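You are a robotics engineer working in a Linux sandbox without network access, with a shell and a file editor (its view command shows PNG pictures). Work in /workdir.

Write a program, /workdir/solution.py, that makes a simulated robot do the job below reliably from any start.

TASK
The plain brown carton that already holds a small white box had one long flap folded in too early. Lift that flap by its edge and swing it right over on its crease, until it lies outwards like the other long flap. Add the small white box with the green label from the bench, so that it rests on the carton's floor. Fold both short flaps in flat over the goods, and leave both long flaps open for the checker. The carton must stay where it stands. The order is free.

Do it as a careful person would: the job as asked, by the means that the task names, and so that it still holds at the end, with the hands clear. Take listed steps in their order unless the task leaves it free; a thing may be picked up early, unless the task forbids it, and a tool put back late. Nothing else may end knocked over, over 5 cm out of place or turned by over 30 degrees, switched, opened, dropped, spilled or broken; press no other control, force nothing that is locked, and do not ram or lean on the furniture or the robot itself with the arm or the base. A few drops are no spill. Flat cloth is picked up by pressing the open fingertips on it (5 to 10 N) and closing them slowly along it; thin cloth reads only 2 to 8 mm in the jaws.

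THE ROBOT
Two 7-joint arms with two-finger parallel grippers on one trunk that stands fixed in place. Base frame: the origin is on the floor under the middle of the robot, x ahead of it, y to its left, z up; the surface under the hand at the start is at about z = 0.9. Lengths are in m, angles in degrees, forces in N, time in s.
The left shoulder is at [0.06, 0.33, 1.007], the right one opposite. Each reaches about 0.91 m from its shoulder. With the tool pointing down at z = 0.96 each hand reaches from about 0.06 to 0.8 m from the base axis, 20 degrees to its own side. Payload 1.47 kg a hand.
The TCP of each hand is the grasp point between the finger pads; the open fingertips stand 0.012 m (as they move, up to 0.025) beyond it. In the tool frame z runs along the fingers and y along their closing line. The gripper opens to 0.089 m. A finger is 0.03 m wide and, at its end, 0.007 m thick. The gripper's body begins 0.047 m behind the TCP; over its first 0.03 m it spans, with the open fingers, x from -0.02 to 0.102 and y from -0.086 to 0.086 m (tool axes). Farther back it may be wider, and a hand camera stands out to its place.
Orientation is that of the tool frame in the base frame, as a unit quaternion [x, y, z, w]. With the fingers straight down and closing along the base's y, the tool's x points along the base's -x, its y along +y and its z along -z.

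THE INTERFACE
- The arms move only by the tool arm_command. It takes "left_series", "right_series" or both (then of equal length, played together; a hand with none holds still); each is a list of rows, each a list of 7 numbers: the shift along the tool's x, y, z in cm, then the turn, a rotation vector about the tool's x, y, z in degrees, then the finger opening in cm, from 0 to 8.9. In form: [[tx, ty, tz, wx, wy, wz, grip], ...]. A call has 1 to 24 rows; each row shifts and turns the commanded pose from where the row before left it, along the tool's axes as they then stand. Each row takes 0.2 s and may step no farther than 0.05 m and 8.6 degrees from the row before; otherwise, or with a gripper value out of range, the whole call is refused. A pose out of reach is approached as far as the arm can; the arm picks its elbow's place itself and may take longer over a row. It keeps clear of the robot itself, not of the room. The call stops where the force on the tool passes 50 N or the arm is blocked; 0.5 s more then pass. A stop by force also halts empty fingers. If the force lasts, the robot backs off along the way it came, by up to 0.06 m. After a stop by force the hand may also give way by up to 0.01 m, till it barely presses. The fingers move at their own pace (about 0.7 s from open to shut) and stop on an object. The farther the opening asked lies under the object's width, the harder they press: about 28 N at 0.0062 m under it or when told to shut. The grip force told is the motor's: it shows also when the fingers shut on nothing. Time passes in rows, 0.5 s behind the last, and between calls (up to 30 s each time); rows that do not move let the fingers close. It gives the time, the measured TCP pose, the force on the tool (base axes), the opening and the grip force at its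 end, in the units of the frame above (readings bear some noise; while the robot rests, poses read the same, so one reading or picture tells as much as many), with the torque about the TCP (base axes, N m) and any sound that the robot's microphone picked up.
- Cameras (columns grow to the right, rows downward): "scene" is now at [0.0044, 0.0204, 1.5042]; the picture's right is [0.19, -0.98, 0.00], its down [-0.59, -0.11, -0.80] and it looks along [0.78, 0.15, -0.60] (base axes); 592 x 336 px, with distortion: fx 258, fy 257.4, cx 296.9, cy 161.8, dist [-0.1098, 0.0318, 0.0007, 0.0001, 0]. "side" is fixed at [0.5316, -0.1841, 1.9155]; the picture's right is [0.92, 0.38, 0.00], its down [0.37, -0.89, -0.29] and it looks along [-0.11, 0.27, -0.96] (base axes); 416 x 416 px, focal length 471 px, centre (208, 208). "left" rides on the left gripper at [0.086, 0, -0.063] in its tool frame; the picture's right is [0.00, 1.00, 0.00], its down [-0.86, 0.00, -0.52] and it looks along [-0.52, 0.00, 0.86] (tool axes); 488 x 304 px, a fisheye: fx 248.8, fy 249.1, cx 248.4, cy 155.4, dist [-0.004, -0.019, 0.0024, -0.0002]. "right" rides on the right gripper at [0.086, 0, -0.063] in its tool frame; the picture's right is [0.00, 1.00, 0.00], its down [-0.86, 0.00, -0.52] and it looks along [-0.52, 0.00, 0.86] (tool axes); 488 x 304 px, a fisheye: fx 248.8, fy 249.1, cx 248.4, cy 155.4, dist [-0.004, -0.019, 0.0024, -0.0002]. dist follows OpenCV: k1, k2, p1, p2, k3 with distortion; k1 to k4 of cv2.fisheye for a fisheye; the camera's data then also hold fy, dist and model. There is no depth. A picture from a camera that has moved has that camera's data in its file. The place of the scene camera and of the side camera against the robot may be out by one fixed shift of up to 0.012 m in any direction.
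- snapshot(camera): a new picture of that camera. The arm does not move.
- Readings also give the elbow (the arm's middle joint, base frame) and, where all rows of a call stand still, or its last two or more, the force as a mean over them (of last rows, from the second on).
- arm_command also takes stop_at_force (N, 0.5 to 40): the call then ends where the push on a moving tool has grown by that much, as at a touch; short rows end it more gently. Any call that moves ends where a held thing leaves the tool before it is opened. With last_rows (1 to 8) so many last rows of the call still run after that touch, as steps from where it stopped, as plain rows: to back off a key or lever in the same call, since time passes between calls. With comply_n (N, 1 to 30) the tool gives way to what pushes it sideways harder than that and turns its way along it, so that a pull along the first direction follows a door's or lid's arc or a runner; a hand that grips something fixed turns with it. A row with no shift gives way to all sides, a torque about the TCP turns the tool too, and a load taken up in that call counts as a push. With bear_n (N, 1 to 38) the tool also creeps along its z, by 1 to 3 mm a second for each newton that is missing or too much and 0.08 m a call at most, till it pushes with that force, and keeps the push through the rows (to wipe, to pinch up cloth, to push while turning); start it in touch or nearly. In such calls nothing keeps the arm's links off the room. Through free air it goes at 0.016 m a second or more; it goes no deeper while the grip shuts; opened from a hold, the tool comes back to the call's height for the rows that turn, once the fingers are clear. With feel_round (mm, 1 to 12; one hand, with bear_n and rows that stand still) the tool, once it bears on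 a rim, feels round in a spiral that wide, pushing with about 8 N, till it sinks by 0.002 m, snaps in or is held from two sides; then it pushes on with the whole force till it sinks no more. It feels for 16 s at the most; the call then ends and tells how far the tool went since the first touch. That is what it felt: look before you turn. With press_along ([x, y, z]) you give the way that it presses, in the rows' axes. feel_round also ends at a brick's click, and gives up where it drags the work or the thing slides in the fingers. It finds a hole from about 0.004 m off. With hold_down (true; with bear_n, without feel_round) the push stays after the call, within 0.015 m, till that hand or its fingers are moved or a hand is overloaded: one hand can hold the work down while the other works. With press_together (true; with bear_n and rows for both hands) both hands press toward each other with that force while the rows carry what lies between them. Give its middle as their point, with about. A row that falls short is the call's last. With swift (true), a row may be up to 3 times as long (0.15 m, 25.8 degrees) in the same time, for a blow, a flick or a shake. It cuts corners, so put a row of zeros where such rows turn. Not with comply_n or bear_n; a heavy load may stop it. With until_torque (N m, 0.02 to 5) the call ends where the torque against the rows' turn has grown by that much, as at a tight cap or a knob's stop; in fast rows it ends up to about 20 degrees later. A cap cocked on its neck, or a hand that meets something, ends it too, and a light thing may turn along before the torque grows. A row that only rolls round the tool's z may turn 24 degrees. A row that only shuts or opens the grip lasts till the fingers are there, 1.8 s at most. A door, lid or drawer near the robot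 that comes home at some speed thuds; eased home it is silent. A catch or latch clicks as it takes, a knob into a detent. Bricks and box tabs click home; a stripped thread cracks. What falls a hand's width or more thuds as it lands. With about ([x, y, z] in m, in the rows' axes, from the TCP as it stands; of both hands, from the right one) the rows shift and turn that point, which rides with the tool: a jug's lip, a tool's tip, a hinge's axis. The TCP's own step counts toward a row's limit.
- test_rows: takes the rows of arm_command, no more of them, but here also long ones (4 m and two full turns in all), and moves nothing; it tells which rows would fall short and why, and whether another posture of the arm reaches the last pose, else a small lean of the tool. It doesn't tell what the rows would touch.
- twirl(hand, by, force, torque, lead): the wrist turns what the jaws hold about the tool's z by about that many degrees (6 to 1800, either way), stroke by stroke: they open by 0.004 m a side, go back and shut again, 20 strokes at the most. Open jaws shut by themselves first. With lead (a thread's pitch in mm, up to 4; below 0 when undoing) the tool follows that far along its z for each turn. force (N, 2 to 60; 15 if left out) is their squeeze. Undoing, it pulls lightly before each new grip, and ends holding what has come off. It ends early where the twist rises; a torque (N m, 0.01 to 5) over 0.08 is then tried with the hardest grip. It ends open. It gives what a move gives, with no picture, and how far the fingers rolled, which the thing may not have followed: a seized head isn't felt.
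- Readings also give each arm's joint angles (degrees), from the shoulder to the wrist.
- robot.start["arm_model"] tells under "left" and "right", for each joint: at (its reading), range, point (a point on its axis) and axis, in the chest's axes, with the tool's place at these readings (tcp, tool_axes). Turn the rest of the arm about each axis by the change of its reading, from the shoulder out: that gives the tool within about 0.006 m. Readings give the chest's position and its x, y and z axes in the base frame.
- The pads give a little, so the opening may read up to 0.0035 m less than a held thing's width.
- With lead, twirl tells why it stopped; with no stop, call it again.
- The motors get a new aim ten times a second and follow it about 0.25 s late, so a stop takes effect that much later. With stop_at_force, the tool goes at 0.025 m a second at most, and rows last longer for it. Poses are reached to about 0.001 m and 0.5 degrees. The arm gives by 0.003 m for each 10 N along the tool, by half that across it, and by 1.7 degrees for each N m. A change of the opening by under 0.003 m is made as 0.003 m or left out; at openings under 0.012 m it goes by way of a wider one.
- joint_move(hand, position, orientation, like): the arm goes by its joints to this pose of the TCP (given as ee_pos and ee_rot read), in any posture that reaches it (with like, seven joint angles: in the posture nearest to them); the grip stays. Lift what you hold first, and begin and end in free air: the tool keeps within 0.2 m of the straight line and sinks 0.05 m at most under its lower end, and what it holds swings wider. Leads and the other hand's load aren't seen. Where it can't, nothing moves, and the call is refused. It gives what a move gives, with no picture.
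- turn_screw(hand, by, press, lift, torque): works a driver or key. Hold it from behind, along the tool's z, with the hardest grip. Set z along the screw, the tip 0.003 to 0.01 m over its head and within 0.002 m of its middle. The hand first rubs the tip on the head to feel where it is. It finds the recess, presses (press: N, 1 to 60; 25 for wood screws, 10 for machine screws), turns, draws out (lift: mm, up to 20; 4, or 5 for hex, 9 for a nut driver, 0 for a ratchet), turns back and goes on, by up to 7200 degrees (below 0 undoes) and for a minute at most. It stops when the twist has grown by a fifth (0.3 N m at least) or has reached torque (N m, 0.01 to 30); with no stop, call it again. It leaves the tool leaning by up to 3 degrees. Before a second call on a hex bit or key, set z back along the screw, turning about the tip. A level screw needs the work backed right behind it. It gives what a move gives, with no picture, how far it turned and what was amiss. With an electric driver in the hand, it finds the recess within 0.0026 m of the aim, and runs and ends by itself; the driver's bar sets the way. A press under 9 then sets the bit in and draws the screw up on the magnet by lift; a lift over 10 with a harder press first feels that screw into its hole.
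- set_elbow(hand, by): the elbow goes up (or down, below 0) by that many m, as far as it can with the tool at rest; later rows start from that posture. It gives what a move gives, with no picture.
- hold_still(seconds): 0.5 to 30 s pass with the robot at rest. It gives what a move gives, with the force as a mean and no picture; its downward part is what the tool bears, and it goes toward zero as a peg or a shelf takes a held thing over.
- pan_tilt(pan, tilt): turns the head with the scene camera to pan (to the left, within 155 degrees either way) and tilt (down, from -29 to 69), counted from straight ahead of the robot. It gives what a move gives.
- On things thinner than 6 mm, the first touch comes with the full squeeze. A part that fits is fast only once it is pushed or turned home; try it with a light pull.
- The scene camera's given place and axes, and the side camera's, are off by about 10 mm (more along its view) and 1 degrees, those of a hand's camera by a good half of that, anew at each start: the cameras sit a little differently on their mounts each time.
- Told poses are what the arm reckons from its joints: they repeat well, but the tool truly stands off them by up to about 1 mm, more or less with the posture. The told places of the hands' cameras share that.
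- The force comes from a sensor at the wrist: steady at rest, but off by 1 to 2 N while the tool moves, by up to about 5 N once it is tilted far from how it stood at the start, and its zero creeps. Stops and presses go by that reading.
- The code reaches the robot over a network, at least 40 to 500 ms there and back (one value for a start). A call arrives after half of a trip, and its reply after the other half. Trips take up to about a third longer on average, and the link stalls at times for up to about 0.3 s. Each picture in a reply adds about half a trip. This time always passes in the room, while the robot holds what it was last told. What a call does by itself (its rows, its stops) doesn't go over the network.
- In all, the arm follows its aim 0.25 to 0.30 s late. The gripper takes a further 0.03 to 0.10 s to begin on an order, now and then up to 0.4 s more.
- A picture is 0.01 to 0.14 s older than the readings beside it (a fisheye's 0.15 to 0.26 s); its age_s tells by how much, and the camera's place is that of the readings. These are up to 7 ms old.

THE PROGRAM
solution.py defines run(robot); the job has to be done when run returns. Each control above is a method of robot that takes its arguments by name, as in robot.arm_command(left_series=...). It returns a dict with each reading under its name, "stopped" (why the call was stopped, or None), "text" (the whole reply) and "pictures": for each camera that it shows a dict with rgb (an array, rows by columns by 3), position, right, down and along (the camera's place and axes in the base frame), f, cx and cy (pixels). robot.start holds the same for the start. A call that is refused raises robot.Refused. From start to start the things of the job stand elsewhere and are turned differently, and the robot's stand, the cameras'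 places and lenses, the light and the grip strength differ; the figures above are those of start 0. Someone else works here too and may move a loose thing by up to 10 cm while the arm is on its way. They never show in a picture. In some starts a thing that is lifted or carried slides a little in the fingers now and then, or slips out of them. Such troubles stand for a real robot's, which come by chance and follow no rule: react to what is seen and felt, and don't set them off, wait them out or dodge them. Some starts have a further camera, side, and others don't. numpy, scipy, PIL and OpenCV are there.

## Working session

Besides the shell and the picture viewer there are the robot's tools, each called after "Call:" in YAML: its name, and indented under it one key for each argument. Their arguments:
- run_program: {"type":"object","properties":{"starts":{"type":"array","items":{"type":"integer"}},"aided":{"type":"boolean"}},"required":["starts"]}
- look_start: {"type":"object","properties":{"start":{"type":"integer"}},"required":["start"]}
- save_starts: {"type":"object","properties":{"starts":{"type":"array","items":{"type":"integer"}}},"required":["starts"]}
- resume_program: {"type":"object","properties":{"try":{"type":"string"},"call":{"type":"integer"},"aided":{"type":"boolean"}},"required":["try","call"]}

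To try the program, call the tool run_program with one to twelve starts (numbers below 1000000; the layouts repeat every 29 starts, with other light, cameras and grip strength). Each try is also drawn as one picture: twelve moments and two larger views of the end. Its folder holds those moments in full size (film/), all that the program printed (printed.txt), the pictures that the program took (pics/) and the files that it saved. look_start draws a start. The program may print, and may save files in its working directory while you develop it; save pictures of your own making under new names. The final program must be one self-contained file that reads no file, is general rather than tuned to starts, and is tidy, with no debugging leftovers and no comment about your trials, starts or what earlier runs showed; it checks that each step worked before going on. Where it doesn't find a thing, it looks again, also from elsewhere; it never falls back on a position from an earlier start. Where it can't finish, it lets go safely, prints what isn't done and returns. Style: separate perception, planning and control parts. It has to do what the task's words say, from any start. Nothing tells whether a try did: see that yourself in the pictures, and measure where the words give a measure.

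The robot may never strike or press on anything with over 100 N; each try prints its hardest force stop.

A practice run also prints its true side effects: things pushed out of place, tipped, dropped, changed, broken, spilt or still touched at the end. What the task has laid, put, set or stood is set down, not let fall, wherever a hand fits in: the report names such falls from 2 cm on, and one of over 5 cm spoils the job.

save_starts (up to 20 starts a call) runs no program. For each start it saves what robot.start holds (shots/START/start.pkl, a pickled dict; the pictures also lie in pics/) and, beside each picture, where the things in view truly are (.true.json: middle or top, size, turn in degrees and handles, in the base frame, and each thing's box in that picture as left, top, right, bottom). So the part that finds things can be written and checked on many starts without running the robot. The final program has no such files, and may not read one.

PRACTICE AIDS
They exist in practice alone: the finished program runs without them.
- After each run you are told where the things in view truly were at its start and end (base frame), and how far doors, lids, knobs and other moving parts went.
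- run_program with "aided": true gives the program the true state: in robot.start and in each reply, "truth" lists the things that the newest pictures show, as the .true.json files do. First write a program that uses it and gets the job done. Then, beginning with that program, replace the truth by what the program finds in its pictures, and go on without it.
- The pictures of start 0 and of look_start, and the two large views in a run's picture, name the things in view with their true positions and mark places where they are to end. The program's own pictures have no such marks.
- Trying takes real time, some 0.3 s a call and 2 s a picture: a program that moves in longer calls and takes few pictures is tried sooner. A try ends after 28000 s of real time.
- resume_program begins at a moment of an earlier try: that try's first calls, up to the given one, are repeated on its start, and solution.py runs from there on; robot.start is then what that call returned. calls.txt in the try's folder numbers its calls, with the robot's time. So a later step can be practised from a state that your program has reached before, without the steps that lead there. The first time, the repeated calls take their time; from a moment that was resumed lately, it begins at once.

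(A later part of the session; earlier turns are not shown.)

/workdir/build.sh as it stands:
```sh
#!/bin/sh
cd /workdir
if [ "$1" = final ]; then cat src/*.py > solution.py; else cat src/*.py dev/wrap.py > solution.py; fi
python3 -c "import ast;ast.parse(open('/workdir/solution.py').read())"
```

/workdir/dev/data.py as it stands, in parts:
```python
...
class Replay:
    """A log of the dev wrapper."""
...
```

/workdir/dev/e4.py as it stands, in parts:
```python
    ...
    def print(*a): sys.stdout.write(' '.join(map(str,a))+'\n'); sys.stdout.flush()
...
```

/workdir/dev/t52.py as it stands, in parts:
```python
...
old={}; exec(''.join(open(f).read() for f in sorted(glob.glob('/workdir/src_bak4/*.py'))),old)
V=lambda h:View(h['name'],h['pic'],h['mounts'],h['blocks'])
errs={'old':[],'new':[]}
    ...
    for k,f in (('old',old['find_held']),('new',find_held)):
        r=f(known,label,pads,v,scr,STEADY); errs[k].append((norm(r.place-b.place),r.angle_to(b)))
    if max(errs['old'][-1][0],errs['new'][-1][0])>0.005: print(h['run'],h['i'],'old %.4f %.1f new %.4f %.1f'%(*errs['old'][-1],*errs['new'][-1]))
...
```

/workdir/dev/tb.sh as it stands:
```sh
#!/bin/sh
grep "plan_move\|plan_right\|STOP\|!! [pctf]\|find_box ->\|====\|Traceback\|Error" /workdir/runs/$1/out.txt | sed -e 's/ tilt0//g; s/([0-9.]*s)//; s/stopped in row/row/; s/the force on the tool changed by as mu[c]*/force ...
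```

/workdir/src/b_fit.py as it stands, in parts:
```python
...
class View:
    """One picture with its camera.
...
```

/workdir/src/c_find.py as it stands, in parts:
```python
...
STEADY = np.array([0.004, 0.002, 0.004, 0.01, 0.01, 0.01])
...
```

```bash
cd /workdir && python3 - <<'E'
s=open('dev/t52.py').read()
s=s.replace("V=lambda h:View(h['name'],h['pic'],h['mounts'],h['blocks'])","""CS={}
def casts(run):
    if run not in CS: CS[run]=Replay(run).rig.casts
    return CS[run]
V=lambda h:View(h['name'],h['pic'],h['mounts'],casts(h['run']),h['blocks'])
VO=lambda h:old['View'](h['name'],h['pic'],h['mounts'],h['blocks'])""")
s=s.replace("r=f(known,label,pads,v,scr,STEADY)","r=f(known,label,pads,v if k=='new' else VO(h),scr,STEADY)")
open('dev/t52.py','w').write(s)
E
(timeout 570 python3 -u dev/t52.py slid 1 5 > v/0.txt 2>&1 & timeout 570 python3 -u dev/t52.py side 0 1 > v/1.txt 2>&1; wait); cat v/0.txt v/1.txt; ./build.sh; awk 'length>120' src/*.py
```

```text
slid old 57 [[0.0022, 0.6509], [0.0031, 1.6798], [0.0047, 6.457]]
slid new 57 [[0.0022, 0.6558], [0.0032, 1.611], [0.0047, 4.5262]]
side old 284 [[0.0022, 0.4671], [0.0031, 0.8935], [0.0045, 2.0586]]
side new 284 [[0.0022, 0.4666], [0.0031, 0.8913], [0.0045, 2.0676]]
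```

Call:
run_program:
  starts: [145,148,150,152,154,155,163,167]
  aided: false

```text
start 145: the program ran to its end; ended at 300 s after 143 calls; force stops 0; side effects: none; picture: runs/024_start145/film.png
truly, at the start (base frame, m): order box long back flap middle [0.576, -0.08, 1.023], turned to 21.6 degrees (shut 0.0, open 190.0); box of cable clips middle [0.317, 0.426, 0.925], turned 129.0 degrees; order box inside top [0.53, -0.08, 0.904], turned -90.0 degrees; order box short left flap middle [0.53, 0.061, 1.036], turned to 125.0 degrees (shut 0.0, open 190.0); order box short right flap middle [0.53, -0.221, 1.036], turned to 125.0 degrees (shut 0.0, open 190.0); order box long front flap middle [0.407, -0.08, 1.007], turned to 180.5 degrees (shut 0.0, open 190.0); box of wood screws middle [0.53, -0.14, 0.934], turned -90.0 degrees; order box middle [0.53, -0.08, 0.953], turned -90.0 degrees
truly, at the end (base frame, m): order box long back flap middle [0.653, -0.08, 1.007], turned to 181.3 degrees (shut 0.0, open 190.0); box of cable clips middle [0.53, -0.027, 0.929], turned 120.0 degrees; order box short left flap middle [0.53, -0.002, 1.003], turned to 0.3 degrees (shut 0.0, open 190.0); order box short right flap middle [0.53, -0.158, 1.004], turned to 1.3 degrees (shut 0.0, open 190.0); order box long front flap middle [0.407, -0.08, 1.007], turned to 181.1 degrees (shut 0.0, open 190.0); staple gun lever middle [0.548, 0.456, 1.032], turned to -0.0 degrees (shut 0.0, open 22.0); staple gun magazine slider middle [0.529, 0.334, 0.916], slid to 0.0 (shut 0.0, open 0.09); box of wood screws middle [0.53, -0.14, 0.934], turned -90.0 degrees; staple gun middle [0.545, 0.436, 0.961], turned -99.0 degrees; order box middle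 [0.53, -0.08, 0.953], turned -90.0 degrees; stretch film dispenser middle [0.669, 0.263, 0.936], turned -52.0 degrees; tape gun middle [0.638, -0.386, 0.933], turned -112.0 degrees; tape gun tape roll middle [0.498, -0.538, 0.928], turned to 0.1 degrees (shut 0.0, open 360.0)
truly, parts that move: order box long back flap turns from 0 (shut) to 190 (open) degrees: 21.6 at the start, 21.6 to 181.3 on the way, 181.3 at the end; order box short left flap turns from 0 (shut) to 190 (open) degrees: 125 at the start, 0.3 to 125.1 on the way, 0.3 at the end; order box short right flap turns from 0 (shut) to 190 (open) degrees: 125 at the start, 1.3 to 125.2 on the way, 1.3 at the end; order box long front flap turns from 0 (shut) to 190 (open) degrees: 180.5 at the start, 180.5 to 181.1 on the way, 181.1 at the end; staple gun lever turns from 0 (shut) to 22 (open) degrees: -0 at the start, -0 to -0 on the way, -0 at the end; staple gun magazine slider slides from 0 (shut) to 90 (open) mm: 0 at the start, 0 to 0 on the way, 0 at the end; tape gun tape roll turns from 0 (shut) to 360 (open) degrees: 0.1 at the start, 0.1 to 0.1 on the way, 0.1 at the end; tape gun pressure roller turns from 0 (shut) to 360 (open) degrees: -0 at the start, -0 to -0 on the way, -0 at the end
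Done.

start 148: the program ran to its end; ended at 340 s after 193 calls; force stops 0; side effects: none; picture: runs/024_start148/film.png
truly, at the start (base frame, m): order box long back flap middle [0.576, -0.08, 1.023], turned to 21.6 degrees (shut 0.0, open 190.0); box of cable clips middle [0.285, 0.066, 0.925], turned 70.0 degrees; order box inside top [0.53, -0.08, 0.904], turned -90.0 degrees; order box short left flap middle [0.53, 0.061, 1.036], turned to 125.0 degrees (shut 0.0, open 190.0); order box short right flap middle [0.53, -0.221, 1.036], turned to 125.0 degrees (shut 0.0, open 190.0); order box long front flap middle [0.407, -0.08, 1.007], turned to 180.5 degrees (shut 0.0, open 190.0); box of wood screws middle [0.53, -0.14, 0.934], turned -90.0 degrees; order box middle [0.53, -0.08, 0.953], turned -90.0 degrees
truly, at the end (base frame, m): order box long back flap middle [0.653, -0.08, 1.008], turned to 179.6 degrees (shut 0.0, open 190.0); box of cable clips middle [0.525, -0.029, 0.929], turned -120.0 degrees; order box inside top [0.53, -0.08, 0.904], turned -90.0 degrees; order box short left flap middle [0.53, -0.002, 1.004], turned to 1.6 degrees (shut 0.0, open 190.0); order box short right flap middle [0.53, -0.158, 1.004], turned to 0.7 degrees (shut 0.0, open 190.0); order box long front flap middle [0.407, -0.08, 1.007], turned to 181.0 degrees (shut 0.0, open 190.0); staple gun lever middle [0.548, 0.456, 1.032], turned to -0.0 degrees (shut 0.0, open 22.0); staple gun magazine slider middle [0.529, 0.334, 0.916], slid to 0.0 (shut 0.0, open 0.09); box of wood screws middle [0.53, -0.14, 0.934], turned -90.0 degrees; staple gun middle [0.545, 0.436, 0.961], turned -99.0 degrees; order box middle [0.53, -0.08, 0.953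], turned -90.0 degrees; stretch film dispenser middle [0.669, 0.263, 0.936], turned -52.0 degrees; tape gun middle [0.638, -0.386, 0.933], turned -112.0 degrees
truly, parts that move: order box long back flap turns from 0 (shut) to 190 (open) degrees: 21.6 at the start, 21.6 to 179.6 on the way, 179.6 at the end; order box short left flap turns from 0 (shut) to 190 (open) degrees: 125 at the start, 1.6 to 125.1 on the way, 1.6 at the end; order box short right flap turns from 0 (shut) to 190 (open) degrees: 125 at the start, 0.7 to 125.2 on the way, 0.7 at the end; order box long front flap turns from 0 (shut) to 190 (open) degrees: 180.5 at the start, 180.5 to 181 on the way, 181 at the end; staple gun lever turns from 0 (shut) to 22 (open) degrees: -0 at the start, -0 to -0 on the way, -0 at the end; staple gun magazine slider slides from 0 (shut) to 90 (open) mm: 0 at the start, 0 to 0 on the way, 0 at the end; tape gun tape roll turns from 0 (shut) to 360 (open) degrees: 0.1 at the start, 0.1 to 0.1 on the way, 0.1 at the end; tape gun pressure roller turns from 0 (shut) to 360 (open) degrees: -0 at the start, -0 to -0 on the way, -0 at the end
Done.

start 150: the program ran to its end; ended at 368 s after 179 calls; force stops 0; side effects: none; picture: runs/024_start150/film.png
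truly, at the start (base frame, m): order box long back flap middle [0.576, -0.08, 1.023], turned to 21.6 degrees (shut 0.0, open 190.0); box of cable clips middle [0.334, 0.061, 0.925], turned -119.0 degrees; order box inside top [0.53, -0.08, 0.904], turned -90.0 degrees; order box short left flap middle [0.53, 0.061, 1.036], turned to 125.0 degrees (shut 0.0, open 190.0); order box short right flap middle [0.53, -0.221, 1.036], turned to 125.0 degrees (shut 0.0, open 190.0); order box long front flap middle [0.407, -0.08, 1.007], turned to 180.5 degrees (shut 0.0, open 190.0); box of wood screws middle [0.53, -0.14, 0.934], turned -90.0 degrees; order box middle [0.53, -0.08, 0.953], turned -90.0 degrees
truly, at the end (base frame, m): order box long back flap middle [0.653, -0.08, 1.008], turned to 180.3 degrees (shut 0.0, open 190.0); box of cable clips middle [0.533, -0.025, 0.929], turned 37.0 degrees; order box inside top [0.53, -0.08, 0.904], turned -90.0 degrees; order box short left flap middle [0.53, -0.002, 1.003], turned to 0.4 degrees (shut 0.0, open 190.0); order box short right flap middle [0.53, -0.158, 1.004], turned to 1.8 degrees (shut 0.0, open 190.0); order box long front flap middle [0.407, -0.08, 1.007], turned to 180.9 degrees (shut 0.0, open 190.0); staple gun lever middle [0.548, 0.456, 1.032], turned to -0.0 degrees (shut 0.0, open 22.0); staple gun magazine slider middle [0.529, 0.334, 0.916], slid to 0.0 (shut 0.0, open 0.09); box of wood screws middle [0.53, -0.14, 0.934], turned -90.0 degrees; staple gun middle [0.545, 0.436, 0.961], turned -99.0 degrees; order box middle [0.53, -0.08, 0.953], turned -90.0 degrees; stretch film dispenser middle [0.669, 0.263, 0.936], turned -52.0 degrees; tape gun middle [0.638, -0.386, 0.933], turned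 -112.0 degrees
truly, parts that move: order box long back flap turns from 0 (shut) to 190 (open) degrees: 21.6 at the start, 21.6 to 180.3 on the way, 180.3 at the end; order box short left flap turns from 0 (shut) to 190 (open) degrees: 125 at the start, 0.4 to 125.1 on the way, 0.4 at the end; order box short right flap turns from 0 (shut) to 190 (open) degrees: 125 at the start, 1.8 to 125.1 on the way, 1.8 at the end; order box long front flap turns from 0 (shut) to 190 (open) degrees: 180.5 at the start, 180.5 to 180.9 on the way, 180.9 at the end; staple gun lever turns from 0 (shut) to 22 (open) degrees: -0 at the start, -0 to -0 on the way, -0 at the end; staple gun magazine slider slides from 0 (shut) to 90 (open) mm: 0 at the start, 0 to 0 on the way, 0 at the end; tape gun tape roll turns from 0 (shut) to 360 (open) degrees: 0.1 at the start, 0.1 to 0.1 on the way, 0.1 at the end; tape gun pressure roller turns from 0 (shut) to 360 (open) degrees: -0 at the start, -0 to -0 on the way, -0 at the end
Trying again: the box was moved.
Done.

start 152: the program ran to its end; ended at 308 s after 148 calls; force stops 0; side effects: none; picture: runs/024_start152/film.png
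truly, at the start (base frame, m): order box long back flap middle [0.576, -0.18, 1.023], turned to 21.6 degrees (shut 0.0, open 190.0); box of cable clips middle [0.465, 0.153, 0.925], turned -160.0 degrees; order box inside top [0.53, -0.18, 0.904], turned -90.0 degrees; order box short left flap middle [0.53, -0.039, 1.036], turned to 125.0 degrees (shut 0.0, open 190.0); order box short right flap middle [0.53, -0.321, 1.036], turned to 125.0 degrees (shut 0.0, open 190.0); stretch film dispenser middle [0.669, 0.163, 0.936], turned -52.0 degrees; order box long front flap middle [0.407, -0.18, 1.007], turned to 180.5 degrees (shut 0.0, open 190.0); staple gun magazine slider middle [0.529, 0.234, 0.916], slid to 0.0 (shut 0.0, open 0.09); order box middle [0.53, -0.18, 0.953], turned -90.0 degrees; staple gun lever middle [0.548, 0.356, 1.032], turned to -0.0 degrees (shut 0.0, open 22.0); stretch film dispenser film roll middle [0.729, 0.21, 0.936], turned to -0.0 degrees (shut 0.0, open 360.0); box of wood screws middle [0.53, -0.24, 0.934], turned -90.0 degrees; staple gun middle [0.545, 0.336, 0.961], turned -99.0 degrees
truly, at the end (base frame, m): order box long back flap middle [0.653, -0.18, 1.007], turned to 181.0 degrees (shut 0.0, open 190.0); box of cable clips middle [0.532, -0.126, 0.929], turned 120.0 degrees; order box inside top [0.53, -0.18, 0.904], turned -90.0 degrees; order box short left flap middle [0.53, -0.102, 1.003], turned to 0.3 degrees (shut 0.0, open 190.0); order box short right flap middle [0.53, -0.258, 1.004], turned to 0.8 degrees (shut 0.0, open 190.0); order box long front flap middle [0.407, -0.18, 1.007], turned to 180.9 degrees (shut 0.0, open 190.0); staple gun lever middle [0.548, 0.356, 1.032], turned to -0.0 degrees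 (shut 0.0, open 22.0); box of wood screws middle [0.53, -0.24, 0.934], turned -90.0 degrees; staple gun middle [0.545, 0.336, 0.961], turned -99.0 degrees; order box middle [0.53, -0.18, 0.953], turned -90.0 degrees; staple gun magazine slider middle [0.529, 0.234, 0.916], slid to 0.0 (shut 0.0, open 0.09); cable reel first socket flap middle [0.605, 0.603, 1.096], turned to 0.0 degrees (shut 0.0, open 95.0); stretch film dispenser middle [0.669, 0.163, 0.936], turned -52.0 degrees
truly, parts that move: order box long back flap turns from 0 (shut) to 190 (open) degrees: 21.6 at the start, 21.6 to 181 on the way, 181 at the end; order box short left flap turns from 0 (shut) to 190 (open) degrees: 125 at the start, 0.3 to 125.1 on the way, 0.3 at the end; order box short right flap turns from 0 (shut) to 190 (open) degrees: 125 at the start, 0.8 to 125.1 on the way, 0.8 at the end; order box long front flap turns from 0 (shut) to 190 (open) degrees: 180.5 at the start, 180.5 to 180.9 on the way, 180.9 at the end; staple gun magazine slider slides from 0 (shut) to 90 (open) mm: 0 at the start, 0 to 0 on the way, 0 at the end; staple gun lever turns from 0 (shut) to 22 (open) degrees: -0 at the start, -0 to -0 on the way, -0 at the end; stretch film dispenser film roll turns from 0 (shut) to 360 (open) degrees: -0 at the start, -0 to -0 on the way, -0 at the end; cable reel first socket flap turns from 0 (shut) to 95 (open) degrees: 0 at the start, 0 to 0 on the way, 0 at the end
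Done.

start 154: the program ran to its end; ended at 343 s after 192 calls; force stops 0; side effects: none; picture: runs/024_start154/film.png
truly, at the start (base frame, m): order box long back flap middle [0.576, -0.08, 1.023], turned to 21.6 degrees (shut 0.0, open 190.0); box of cable clips middle [0.458, 0.12, 0.925], turned -177.0 degrees; order box inside top [0.53, -0.08, 0.904], turned -90.0 degrees; order box short left flap middle [0.53, 0.061, 1.036], turned to 125.0 degrees (shut 0.0, open 190.0); order box short right flap middle [0.53, -0.221, 1.036], turned to 125.0 degrees (shut 0.0, open 190.0); order box long front flap middle [0.407, -0.08, 1.007], turned to 180.5 degrees (shut 0.0, open 190.0); box of wood screws middle [0.53, -0.14, 0.934], turned -90.0 degrees; order box middle [0.53, -0.08, 0.953], turned -90.0 degrees
truly, at the end (base frame, m): order box long back flap middle [0.653, -0.08, 1.006], turned to 182.3 degrees (shut 0.0, open 190.0); box of cable clips middle [0.532, -0.026, 0.929], turned 75.0 degrees; order box inside top [0.53, -0.08, 0.904], turned -90.0 degrees; order box short left flap middle [0.53, -0.002, 1.003], turned to -0.0 degrees (shut 0.0, open 190.0); order box short right flap middle [0.53, -0.158, 1.003], turned to -0.0 degrees (shut 0.0, open 190.0); order box long front flap middle [0.407, -0.08, 1.007], turned to 181.0 degrees (shut 0.0, open 190.0); staple gun lever middle [0.548, 0.456, 1.032], turned to -0.0 degrees (shut 0.0, open 22.0); staple gun magazine slider middle [0.529, 0.334, 0.916], slid to 0.0 (shut 0.0, open 0.09); box of wood screws middle [0.53, -0.14, 0.934], turned -90.0 degrees; staple gun middle [0.545, 0.436, 0.961], turned -99.0 degrees; order box middle [0.53, -0.08, 0.953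], turned -90.0 degrees; stretch film dispenser middle [0.669, 0.263, 0.936], turned -52.0 degrees; tape gun middle [0.638, -0.386, 0.933], turned -112.0 degrees; tape gun tape roll middle [0.498, -0.538, 0.928], turned to 0.1 degrees (shut 0.0, open 360.0)
truly, parts that move: order box long back flap turns from 0 (shut) to 190 (open) degrees: 21.6 at the start, 21.6 to 182.3 on the way, 182.3 at the end; order box short left flap turns from 0 (shut) to 190 (open) degrees: 125 at the start, -0 to 125.1 on the way, -0 at the end; order box short right flap turns from 0 (shut) to 190 (open) degrees: 125 at the start, -0 to 125.1 on the way, -0 at the end; order box long front flap turns from 0 (shut) to 190 (open) degrees: 180.5 at the start, 180.5 to 181 on the way, 181 at the end; staple gun lever turns from 0 (shut) to 22 (open) degrees: -0 at the start, -0 to -0 on the way, -0 at the end; staple gun magazine slider slides from 0 (shut) to 90 (open) mm: 0 at the start, 0 to 0 on the way, 0 at the end; tape gun tape roll turns from 0 (shut) to 360 (open) degrees: 0.1 at the start, 0.1 to 0.1 on the way, 0.1 at the end; tape gun pressure roller turns from 0 (shut) to 360 (open) degrees: -0 at the start, -0 to -0 on the way, -0 at the end
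Trying again: the box slipped out of the fingers.
Done.

start 155: the program ran to its end; ended at 316 s after 184 calls; force stops 0; side effects: none; picture: runs/024_start155/film.png
truly, at the start (base frame, m): order box long back flap middle [0.576, -0.08, 1.023], turned to 21.6 degrees (shut 0.0, open 190.0); box of cable clips middle [0.47, 0.481, 0.925], turned 91.0 degrees; order box inside top [0.53, -0.08, 0.904], turned -90.0 degrees; order box short left flap middle [0.53, 0.061, 1.036], turned to 125.0 degrees (shut 0.0, open 190.0); order box short right flap middle [0.53, -0.221, 1.036], turned to 125.0 degrees (shut 0.0, open 190.0); order box long front flap middle [0.407, -0.08, 1.007], turned to 180.5 degrees (shut 0.0, open 190.0); box of wood screws middle [0.53, -0.14, 0.934], turned -90.0 degrees; order box middle [0.53, -0.08, 0.953], turned -90.0 degrees
truly, at the end (base frame, m): order box long back flap middle [0.653, -0.08, 1.007], turned to 181.2 degrees (shut 0.0, open 190.0); box of cable clips middle [0.53, -0.025, 0.929], turned -120.0 degrees; order box short left flap middle [0.53, -0.002, 1.004], turned to 1.1 degrees (shut 0.0, open 190.0); order box short right flap middle [0.53, -0.158, 1.003], turned to 0.5 degrees (shut 0.0, open 190.0); order box long front flap middle [0.407, -0.08, 1.007], turned to 181.0 degrees (shut 0.0, open 190.0); staple gun lever middle [0.548, 0.456, 1.032], turned to -0.0 degrees (shut 0.0, open 22.0); staple gun magazine slider middle [0.529, 0.334, 0.916], slid to 0.0 (shut 0.0, open 0.09); box of wood screws middle [0.53, -0.14, 0.934], turned -90.0 degrees; staple gun middle [0.545, 0.436, 0.961], turned -99.0 degrees; order box middle [0.53, -0.08, 0.953], turned -90.0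 degrees; stretch film dispenser middle [0.669, 0.263, 0.936], turned -52.0 degrees; tape gun middle [0.638, -0.386, 0.933], turned -112.0 degrees
truly, parts that move: order box long back flap turns from 0 (shut) to 190 (open) degrees: 21.6 at the start, 21.6 to 181.2 on the way, 181.2 at the end; order box short left flap turns from 0 (shut) to 190 (open) degrees: 125 at the start, 1.1 to 125.1 on the way, 1.1 at the end; order box short right flap turns from 0 (shut) to 190 (open) degrees: 125 at the start, 0.5 to 125.1 on the way, 0.5 at the end; order box long front flap turns from 0 (shut) to 190 (open) degrees: 180.5 at the start, 180.5 to 181 on the way, 181 at the end; staple gun lever turns from 0 (shut) to 22 (open) degrees: -0 at the start, -0 to -0 on the way, -0 at the end; staple gun magazine slider slides from 0 (shut) to 90 (open) mm: 0 at the start, 0 to 0 on the way, 0 at the end; tape gun tape roll turns from 0 (shut) to 360 (open) degrees: 0.1 at the start, 0.1 to 0.1 on the way, 0.1 at the end; tape gun pressure roller turns from 0 (shut) to 360 (open) degrees: -0 at the start, -0 to -0 on the way, -0 at the end
Done.

start 163: the program ran to its end; ended at 283 s after 153 calls; force stops 0; side effects: none; picture: runs/024_start163/film.png
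truly, at the start (base frame, m): order box long back flap middle [0.576, -0.18, 1.023], turned to 21.6 degrees (shut 0.0, open 190.0); box of cable clips middle [0.407, 0.038, 0.925], turned 3.0 degrees; order box inside top [0.53, -0.18, 0.904], turned -90.0 degrees; order box short left flap middle [0.53, -0.039, 1.036], turned to 125.0 degrees (shut 0.0, open 190.0); order box short right flap middle [0.53, -0.321, 1.036], turned to 125.0 degrees (shut 0.0, open 190.0); order box long front flap middle [0.407, -0.18, 1.007], turned to 180.5 degrees (shut 0.0, open 190.0); box of wood screws middle [0.53, -0.24, 0.934], turned -90.0 degrees; order box middle [0.53, -0.18, 0.953], turned -90.0 degrees; staple gun lever middle [0.548, 0.356, 1.032], turned to -0.0 degrees (shut 0.0, open 22.0); staple gun magazine slider middle [0.529, 0.234, 0.916], slid to 0.0 (shut 0.0, open 0.09); stretch film dispenser middle [0.669, 0.163, 0.936], turned -52.0 degrees
truly, at the end (base frame, m): order box long back flap middle [0.653, -0.18, 1.007], turned to 180.8 degrees (shut 0.0, open 190.0); box of cable clips middle [0.528, -0.128, 0.929], turned -120.0 degrees; order box inside top [0.53, -0.18, 0.904], turned -90.0 degrees; order box short left flap middle [0.53, -0.102, 1.003], turned to -0.0 degrees (shut 0.0, open 190.0); order box short right flap middle [0.53, -0.258, 1.003], turned to 0.1 degrees (shut 0.0, open 190.0); order box long front flap middle [0.407, -0.18, 1.007], turned to 181.0 degrees (shut 0.0, open 190.0); staple gun lever middle [0.548, 0.356, 1.032], turned to -0.0 degrees (shut 0.0, open 22.0); staple gun middle [0.545, 0.336, 0.961], turned -99.0 degrees; box of wood screws middle [0.53, -0.24, 0.934], turned -90.0 degrees; order box middle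 [0.53, -0.18, 0.953], turned -90.0 degrees; staple gun magazine slider middle [0.529, 0.234, 0.916], slid to 0.0 (shut 0.0, open 0.09); cable reel first socket flap middle [0.605, 0.603, 1.096], turned to 0.0 degrees (shut 0.0, open 95.0); stretch film dispenser middle [0.669, 0.163, 0.936], turned -52.0 degrees
truly, parts that move: order box long back flap turns from 0 (shut) to 190 (open) degrees: 21.6 at the start, 21.6 to 180.8 on the way, 180.8 at the end; order box short left flap turns from 0 (shut) to 190 (open) degrees: 125 at the start, -0 to 125.1 on the way, -0 at the end; order box short right flap turns from 0 (shut) to 190 (open) degrees: 125 at the start, 0.1 to 125.1 on the way, 0.1 at the end; order box long front flap turns from 0 (shut) to 190 (open) degrees: 180.5 at the start, 180.5 to 181 on the way, 181 at the end; staple gun lever turns from 0 (shut) to 22 (open) degrees: -0 at the start, -0 to -0 on the way, -0 at the end; staple gun magazine slider slides from 0 (shut) to 90 (open) mm: 0 at the start, 0 to 0 on the way, 0 at the end; cable reel first socket flap turns from 0 (shut) to 95 (open) degrees: 0 at the start, 0 to 0 on the way, 0 at the end; tape gun tape roll turns from 0 (shut) to 360 (open) degrees: 0.1 at the start, 0.1 to 0.1 on the way, 0.1 at the end
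Done.

start 167: the program ran to its end; ended at 242 s after 140 calls; force stops 0; side effects: none; picture: runs/024_start167/film.png
truly, at the start (base frame, m): order box long back flap middle [0.676, -0.03, 1.023], turned to 21.6 degrees (shut 0.0, open 190.0); box of cable clips middle [0.499, 0.203, 0.925], turned 76.0 degrees; order box short left flap middle [0.63, 0.111, 1.036], turned to 125.0 degrees (shut 0.0, open 190.0); order box short right flap middle [0.63, -0.171, 1.036], turned to 125.0 degrees (shut 0.0, open 190.0); order box long front flap middle [0.507, -0.03, 1.007], turned to 180.5 degrees (shut 0.0, open 190.0)
truly, at the end (base frame, m): order box long back flap middle [0.753, -0.03, 1.008], turned to 179.7 degrees (shut 0.0, open 190.0); box of cable clips middle [0.634, 0.026, 0.929], turned -135.0 degrees; order box short left flap middle [0.63, 0.048, 1.003], turned to 0.2 degrees (shut 0.0, open 190.0); order box short right flap middle [0.63, -0.108, 1.004], turned to 1.4 degrees (shut 0.0, open 190.0); order box long front flap middle [0.507, -0.03, 1.007], turned to 180.9 degrees (shut 0.0, open 190.0); staple gun lever middle [0.648, 0.506, 1.032], turned to -0.0 degrees (shut 0.0, open 22.0); staple gun magazine slider middle [0.629, 0.384, 0.916], slid to 0.0 (shut 0.0, open 0.09)
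truly, parts that move: order box long back flap turns from 0 (shut) to 190 (open) degrees: 21.6 at the start, 21.6 to 179.7 on the way, 179.7 at the end; order box short left flap turns from 0 (shut) to 190 (open) degrees: 125 at the start, 0.2 to 125.1 on the way, 0.2 at the end; order box short right flap turns from 0 (shut) to 190 (open) degrees: 125 at the start, 1.4 to 125.1 on the way, 1.4 at the end; order box long front flap turns from 0 (shut) to 190 (open) degrees: 180.5 at the start, 180.5 to 180.9 on the way, 180.9 at the end; staple gun lever turns from 0 (shut) to 22 (open) degrees: -0 at the start, -0 to -0 on the way, -0 at the end; staple gun magazine slider slides from 0 (shut) to 90 (open) mm: 0 at the start, 0 to 0 on the way, 0 at the end; tape gun tape roll turns from 0 (shut) to 360 (open) degrees: 0.1 at the start, 0.1 to 0.1 on the way, 0.1 at the end; tape gun pressure roller turns from 0 (shut) to 360 (open) degrees: -0 at the start, -0 to -0 on the way, -0 at the end
Done.
```

```bash
cd /workdir && for d in runs/024_*; do echo "== ${d#runs/024_} $(tail -1 $d/out.txt) | carton $(grep -o 'carton_support -> [0-9.]*' $d/out.txt | awk '{print $3}' | sort -n | head -1) | boxes $(grep -o 'find_box -> \[[0-9.]*' $d/out.txt | cut -d[ -f2 | tr '\n' ' ')| track $(grep -o '^  #[0-9]* track_box -> \[[0-9.]*' $d/out.txt | cut -d[ -f2 | tr '\n' ' ')| slow held $(grep find_held $d/out.txt | grep -vc '(0\.[0-9]s)')"; done; for r in 150 154 148 155; do echo "-- $r"; dev/tb.sh 024_start$r | cut -c1-190; done
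```

```text
== start145 end t 298.7 calls 144 cpu 36 | carton 0.467 | boxes 0.882 0.828 | track 0.919 0.902 0.944 | slow held 1
== start148 end t 339.8 calls 194 cpu 54 | carton 0.302 | boxes 0.826 0.830 0.829 | track 0.896 0.910 0.817 0.949 0.945 0.894 | slow held 2
== start150 end t 367.1 calls 180 cpu 65 | carton 0.493 | boxes 0.888 0.912 0.784 | track 0.995 0.074 0.982 0.985 0.914 | slow held 2
== start152 end t 306.0 calls 149 cpu 33 | carton 0.306 | boxes 0.914 0.818 | track 0.978 0.982 0.940 | slow held 1
== start154 end t 342.9 calls 193 cpu 66 | carton 0.339 | boxes 0.859 0.887 0.813 | track 0.927 0.988 0.905 0.914 0.951 0.863 | slow held 4
== start155 end t 316.0 calls 185 cpu 45 | carton 0.327 | boxes 0.866 0.815 0.767 | track 0.896 0.841 0.908 0.945 0.942 0.926 | slow held 0
== start163 end t 282.1 calls 154 cpu 35 | carton 0.397 | boxes 0.875 0.813 | track 0.958 0.961 0.866 | slow held 0
== start167 end t 241.7 calls 141 cpu 32 | carton 0.604 | boxes 0.839 0.844 | track 0.985 0.994 0.951 | slow held 0
-- 150
 #58 find_box [0.888, [0.3333, 0.0592, 0.925] y62 h50)] 
#58 plan_move Move(left Grip([0.0183, 0.0, 0.0312] z[-0.21, 0.0, -0.98] o0.089 c6.0) P([0.345, 0.081, 0.952] y62 z[-0.1, -0.18, -0.98]) relay=None) 
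 !! take_box: the box was moved
 #93 find_box [0.912, [0.3945, 0.1164, 0.925] y60 h50)] 
#93 plan_move Move(left Grip([-0.0102, -0.0, 0.0166] z[-0.41, 0.0, -0.91] o0.089 c2.0) P([0.393, 0.114, 0.944] y60 z[-0.2, -0.35, -0.91]) relay=None) 
 #131 STOP left row 13 (left hand): force [0.5351, -0.0239, 0.9503] [0.3, -0.3, 0.5] 0.064 []
 #146 find_box [0.784, [0.5331, -0.0266, 0.929] y37 h50)] 
 #155 STOP left [0.5291, -0.0195, 1.0335] [0.9, 0.2, 0.2] 0.0 ['heard: thud']
-- 154
 #57 find_box [0.859, [0.459, 0.1197, 0.925] y4 h50)] 
#57 plan_move Move(left Grip([-0.0102, -0.0008, 0.0076] z[-0.4, 0.21, -0.89] o0.089 c4.0) P([0.465, 0.121, 0.936] y-176 z[0.41, -0.18, -0.89]) relay=[0.412, 0.188, 0.925] y-176 h50)) 
 #74 STOP left row 4 (left hand): the held thing left the tool; the comman [0.4181, 0.1886, 0.9718] [0.0, -1.4, 1.7] 0.0532 []
 !! put_box: the box slipped out of the fingers
 #104 find_box [0.887, [0.4254, 0.1721, 0.925] y2 h50)] 
#104 plan_move Move(left Grip([0.0, 0.0, 0.0187] z[0.0, 0.0, -1.0] o0.089 c0.0) P([0.425, 0.172, 0.944] y-178 z[0.0, 0.0, -1.0]) relay=None) 
 #145 STOP left row 10 (left hand): force [0.5315, -0.0278, 0.9664] [0.1, -0.7, 0.7] 0.064 []
 #159 find_box [0.813, [0.5322, -0.026, 0.929] y75 h50)] 
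 #168 STOP left [0.5318, -0.0192, 1.0333] [0.9, -0.4, 0.6] 0.0 ['heard: thud']
 #177 STOP right [0.5316, -0.1418, 1.0342] [1.9, 0.2, 0.9] 0.0 ['heard: thud']
-- 148
 #59 find_box [0.826, [0.2806, 0.0632, 0.925] y69 h50)] 
#59 plan_move Move(left Grip([-0.0102, -0.0, 0.0166] z[-0.41, 0.0, -0.91] o0.089 c2.0) P([0.28, 0.061, 0.944] y69 z[-0.14, -0.38, -0.91]) relay=None) 
 #81 STOP left row 12 (left hand): force [0.3438, 0.1603, 0.9457] [0.4, 0.1, 0.6] 0.064 []
 #91 find_box [0.830, [0.3433, 0.1599, 0.925] y69 h50)] 
#91 plan_move Move(right Grip([0.0, 0.0, 0.0187] z[0.0, 0.0, -1.0] o0.089 c0.0) P([0.343, 0.16, 0.944] y-111 z[0.0, 0.0, -1.0]) relay=None) 
 #143 STOP right row 12 (right hand): force [0.5268, -0.0268, 0.9524] [-0.4, 0.4, 0.4] 0.064 []
 #156 find_box [0.829, [0.5228, -0.0313, 0.929] y61 h50)] 
-- 155
 #58 find_box [0.866, [0.4705, 0.4804, 0.925] y91 h50)] 
#58 plan_move Move(left Grip([-0.0183, -0.002, 0.014] z[0.2, 0.21, -0.96] o0.089 c6.0) P([0.469, 0.501, 0.935] y-89 z[0.21, -0.2, -0.96]) relay=[0.388, 0.476, 0.925] y-89 h50)) 
 #76 STOP left row 12 (left hand): force [0.3874, 0.4982, 0.9359] [1.1, 0.2, 0.5] 0.0697 []
 #87 find_box [0.815, [0.3884, 0.4774, 0.925] y91 h50)] 
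#87 plan_move Move(left Grip([0.0, 0.0, 0.0187] z[0.0, 0.0, -1.0] o0.089 c0.0) P([0.388, 0.477, 0.944] y-89 z[0.0, 0.0, -1.0]) relay=None) 
 #137 STOP left row 14 (left hand): force [0.5295, -0.0255, 0.9492] [0.5, 0.6, 0.1] 0.0641 []
 #151 find_box [0.767, [0.5308, -0.0247, 0.929] y60 h50)] 
```

```bash
cd /workdir && ./build.sh final && diff dev/final_v1.py solution.py; grep -n "open(\|pickle\|truth\|import " solution.py; awk 'length>120' solution.py | wc -l; python3 - <<'E'
import ast,re
s=open('/workdir/solution.py').read(); t=ast.parse(s)
names=[n.name for n in ast.walk(t) if isinstance(n,(ast.FunctionDef,ast.ClassDef))]+[x.id for n in t.body if isinstance(n,ast.Assign) for x in ast.walk(n.targets[0]) if isinstance(x,ast.Name)]
print('unused:',[n for n in names if len(re.findall(r'\b'+n+r'\b',s))<2])
E
cp solution.py dev/final_v2.py
```

```text
240c240
<     """One picture with its camera. mounts holds each camera's shift and turn on its mount."""
---
>     """One picture with its camera.
242,243c242,246
<     def __init__(self, name, picture, mounts, robot_blocks):
<         self.name, self.picture, self.mounts, self.robot_blocks = name, picture, mounts, robot_blocks
---
>     For each camera, mounts holds its shift and turn on its mount, and casts how warm the bench looks to it.
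>     """
> 
>     def __init__(self, name, picture, mounts, casts, robot_blocks):
>         self.name, self.picture, self.mounts, self.casts, self.robot_blocks = name, picture, mounts, casts, robot_blocks
294c297,300
<         """Masks of the colours that matter, judged against the bench's wood in the same picture."""
---
>         """Masks of the colours that matter, judged against the bench's wood.
> 
>         Card may fill a picture and pass for wood, so white is judged by the camera's first picture, an overview.
>         """
300,301c306,308
<         wood = np.median(woody[woody[:, 2] >= np.percentile(woody[:, 2], 50)], axis=0)
<         warmth, redness, light = np.moveaxis(tone - wood, -1, 0)
---
>         wood = woody[woody[:, 2] >= np.percentile(woody[:, 2], 50)]
>         warmth, redness, light = np.moveaxis(tone - np.median(wood, axis=0), -1, 0)
>         pallor = self.casts.setdefault(self.name, np.percentile(wood[:, 0], 80)) - tone[..., 0]
304c311
<                  "white": (np.abs(warmth + 0.52) < 0.26) & (np.abs(redness + 0.17) < 0.14) & (light > -1.1),
---
>                  "white": (np.abs(pallor - 0.565) < 0.285) & (np.abs(redness + 0.17) < 0.14) & (light > -1.1),
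508a516,524
> def realign(view, carton):
>     """Turns a camera on its mount so that the carton's edges lie about on the picture's, however far off it was."""
>     view.mounts[view.name] = np.zeros(6)
>     shifts = grid((-0.08, 0.08), (-0.08, 0.08), 0.004).reshape(-1, 3)
>     scores = view.sweep([carton.flap(name) for name in FLAPS], shifts @ view.told.axes.T, 0.012)
>     right, down, _ = shifts[scores.argmax()] / norm(carton.place - view.told.place)
>     view.mounts[view.name] = np.array([0, 0, 0, down, -right, 0])
> 
> 
624c640,641
<     support, steady = fit_box(known, [view], screens, freedom)
---
>     pushed = [known.shifted(by * known.axes[:, 1]) for by in (0, -0.003, 0.003)]      # by the closing fingers
>     support, steady = max((fit_box(guess, [view], screens, freedom) for guess in pushed), key=lambda pair: pair[0])
1143c1160
<         self.mounts = {name: np.zeros(6) for name in MOUNT_SPREAD}
---
>         self.mounts, self.casts = {name: np.zeros(6) for name in MOUNT_SPREAD}, {}
1234c1251
<         return [View(camera, self.robot.snapshot(camera=camera)["pictures"][camera], self.mounts,
---
>         return [View(camera, self.robot.snapshot(camera=camera)["pictures"][camera], self.mounts, self.casts,
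1310a1328
>             realign(views[0], carton)
1384c1402
<         """Where round middle a box may stand: on the bench, on the carton's floor, on the goods or on a long flap."""
---
>         """Where round middle the box may stand: on the bench or the carton's floor, and after a fall also higher."""
1387,1389c1405,1408
<         places[self.goods.distance(places + 0.01 * UP) < 0, 2] += 2 * self.goods.half[2]
<         on_flaps = [self.carton.flap(name).surface(0.012) for name in LONG_FLAPS if self.fallen]
<         return np.vstack([places.reshape(-1, 3), *on_flaps])
---
>         under_goods = self.goods.distance(places + 0.01 * UP) < 0
>         higher = [places[under_goods] + 2 * self.goods.half[2] * UP]
>         higher += [self.carton.flap(name).surface(0.012) for name in LONG_FLAPS]
>         return np.vstack([places[~under_goods]] + higher * self.fallen)
1502c1521
<         return self.box.corners()[:, 2].min() < spot.corners()[:, 2].min() + 0.006 and self.box.angle_to(spot) < 20
---
>         return self.box.corners()[:, 2].min() < spot.corners()[:, 2].min() + 0.009 and self.box.angle_to(spot) < 20
7:from contextlib import suppress
8:from dataclasses import dataclass, replace
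9:from functools import cached_property, lru_cache
10:from itertools import islice, product
12:import cv2
13:import numpy as np
14:from scipy import ndimage
15:from scipy.spatial.transform import Rotation, Slerp
0
unused: ['run']
```

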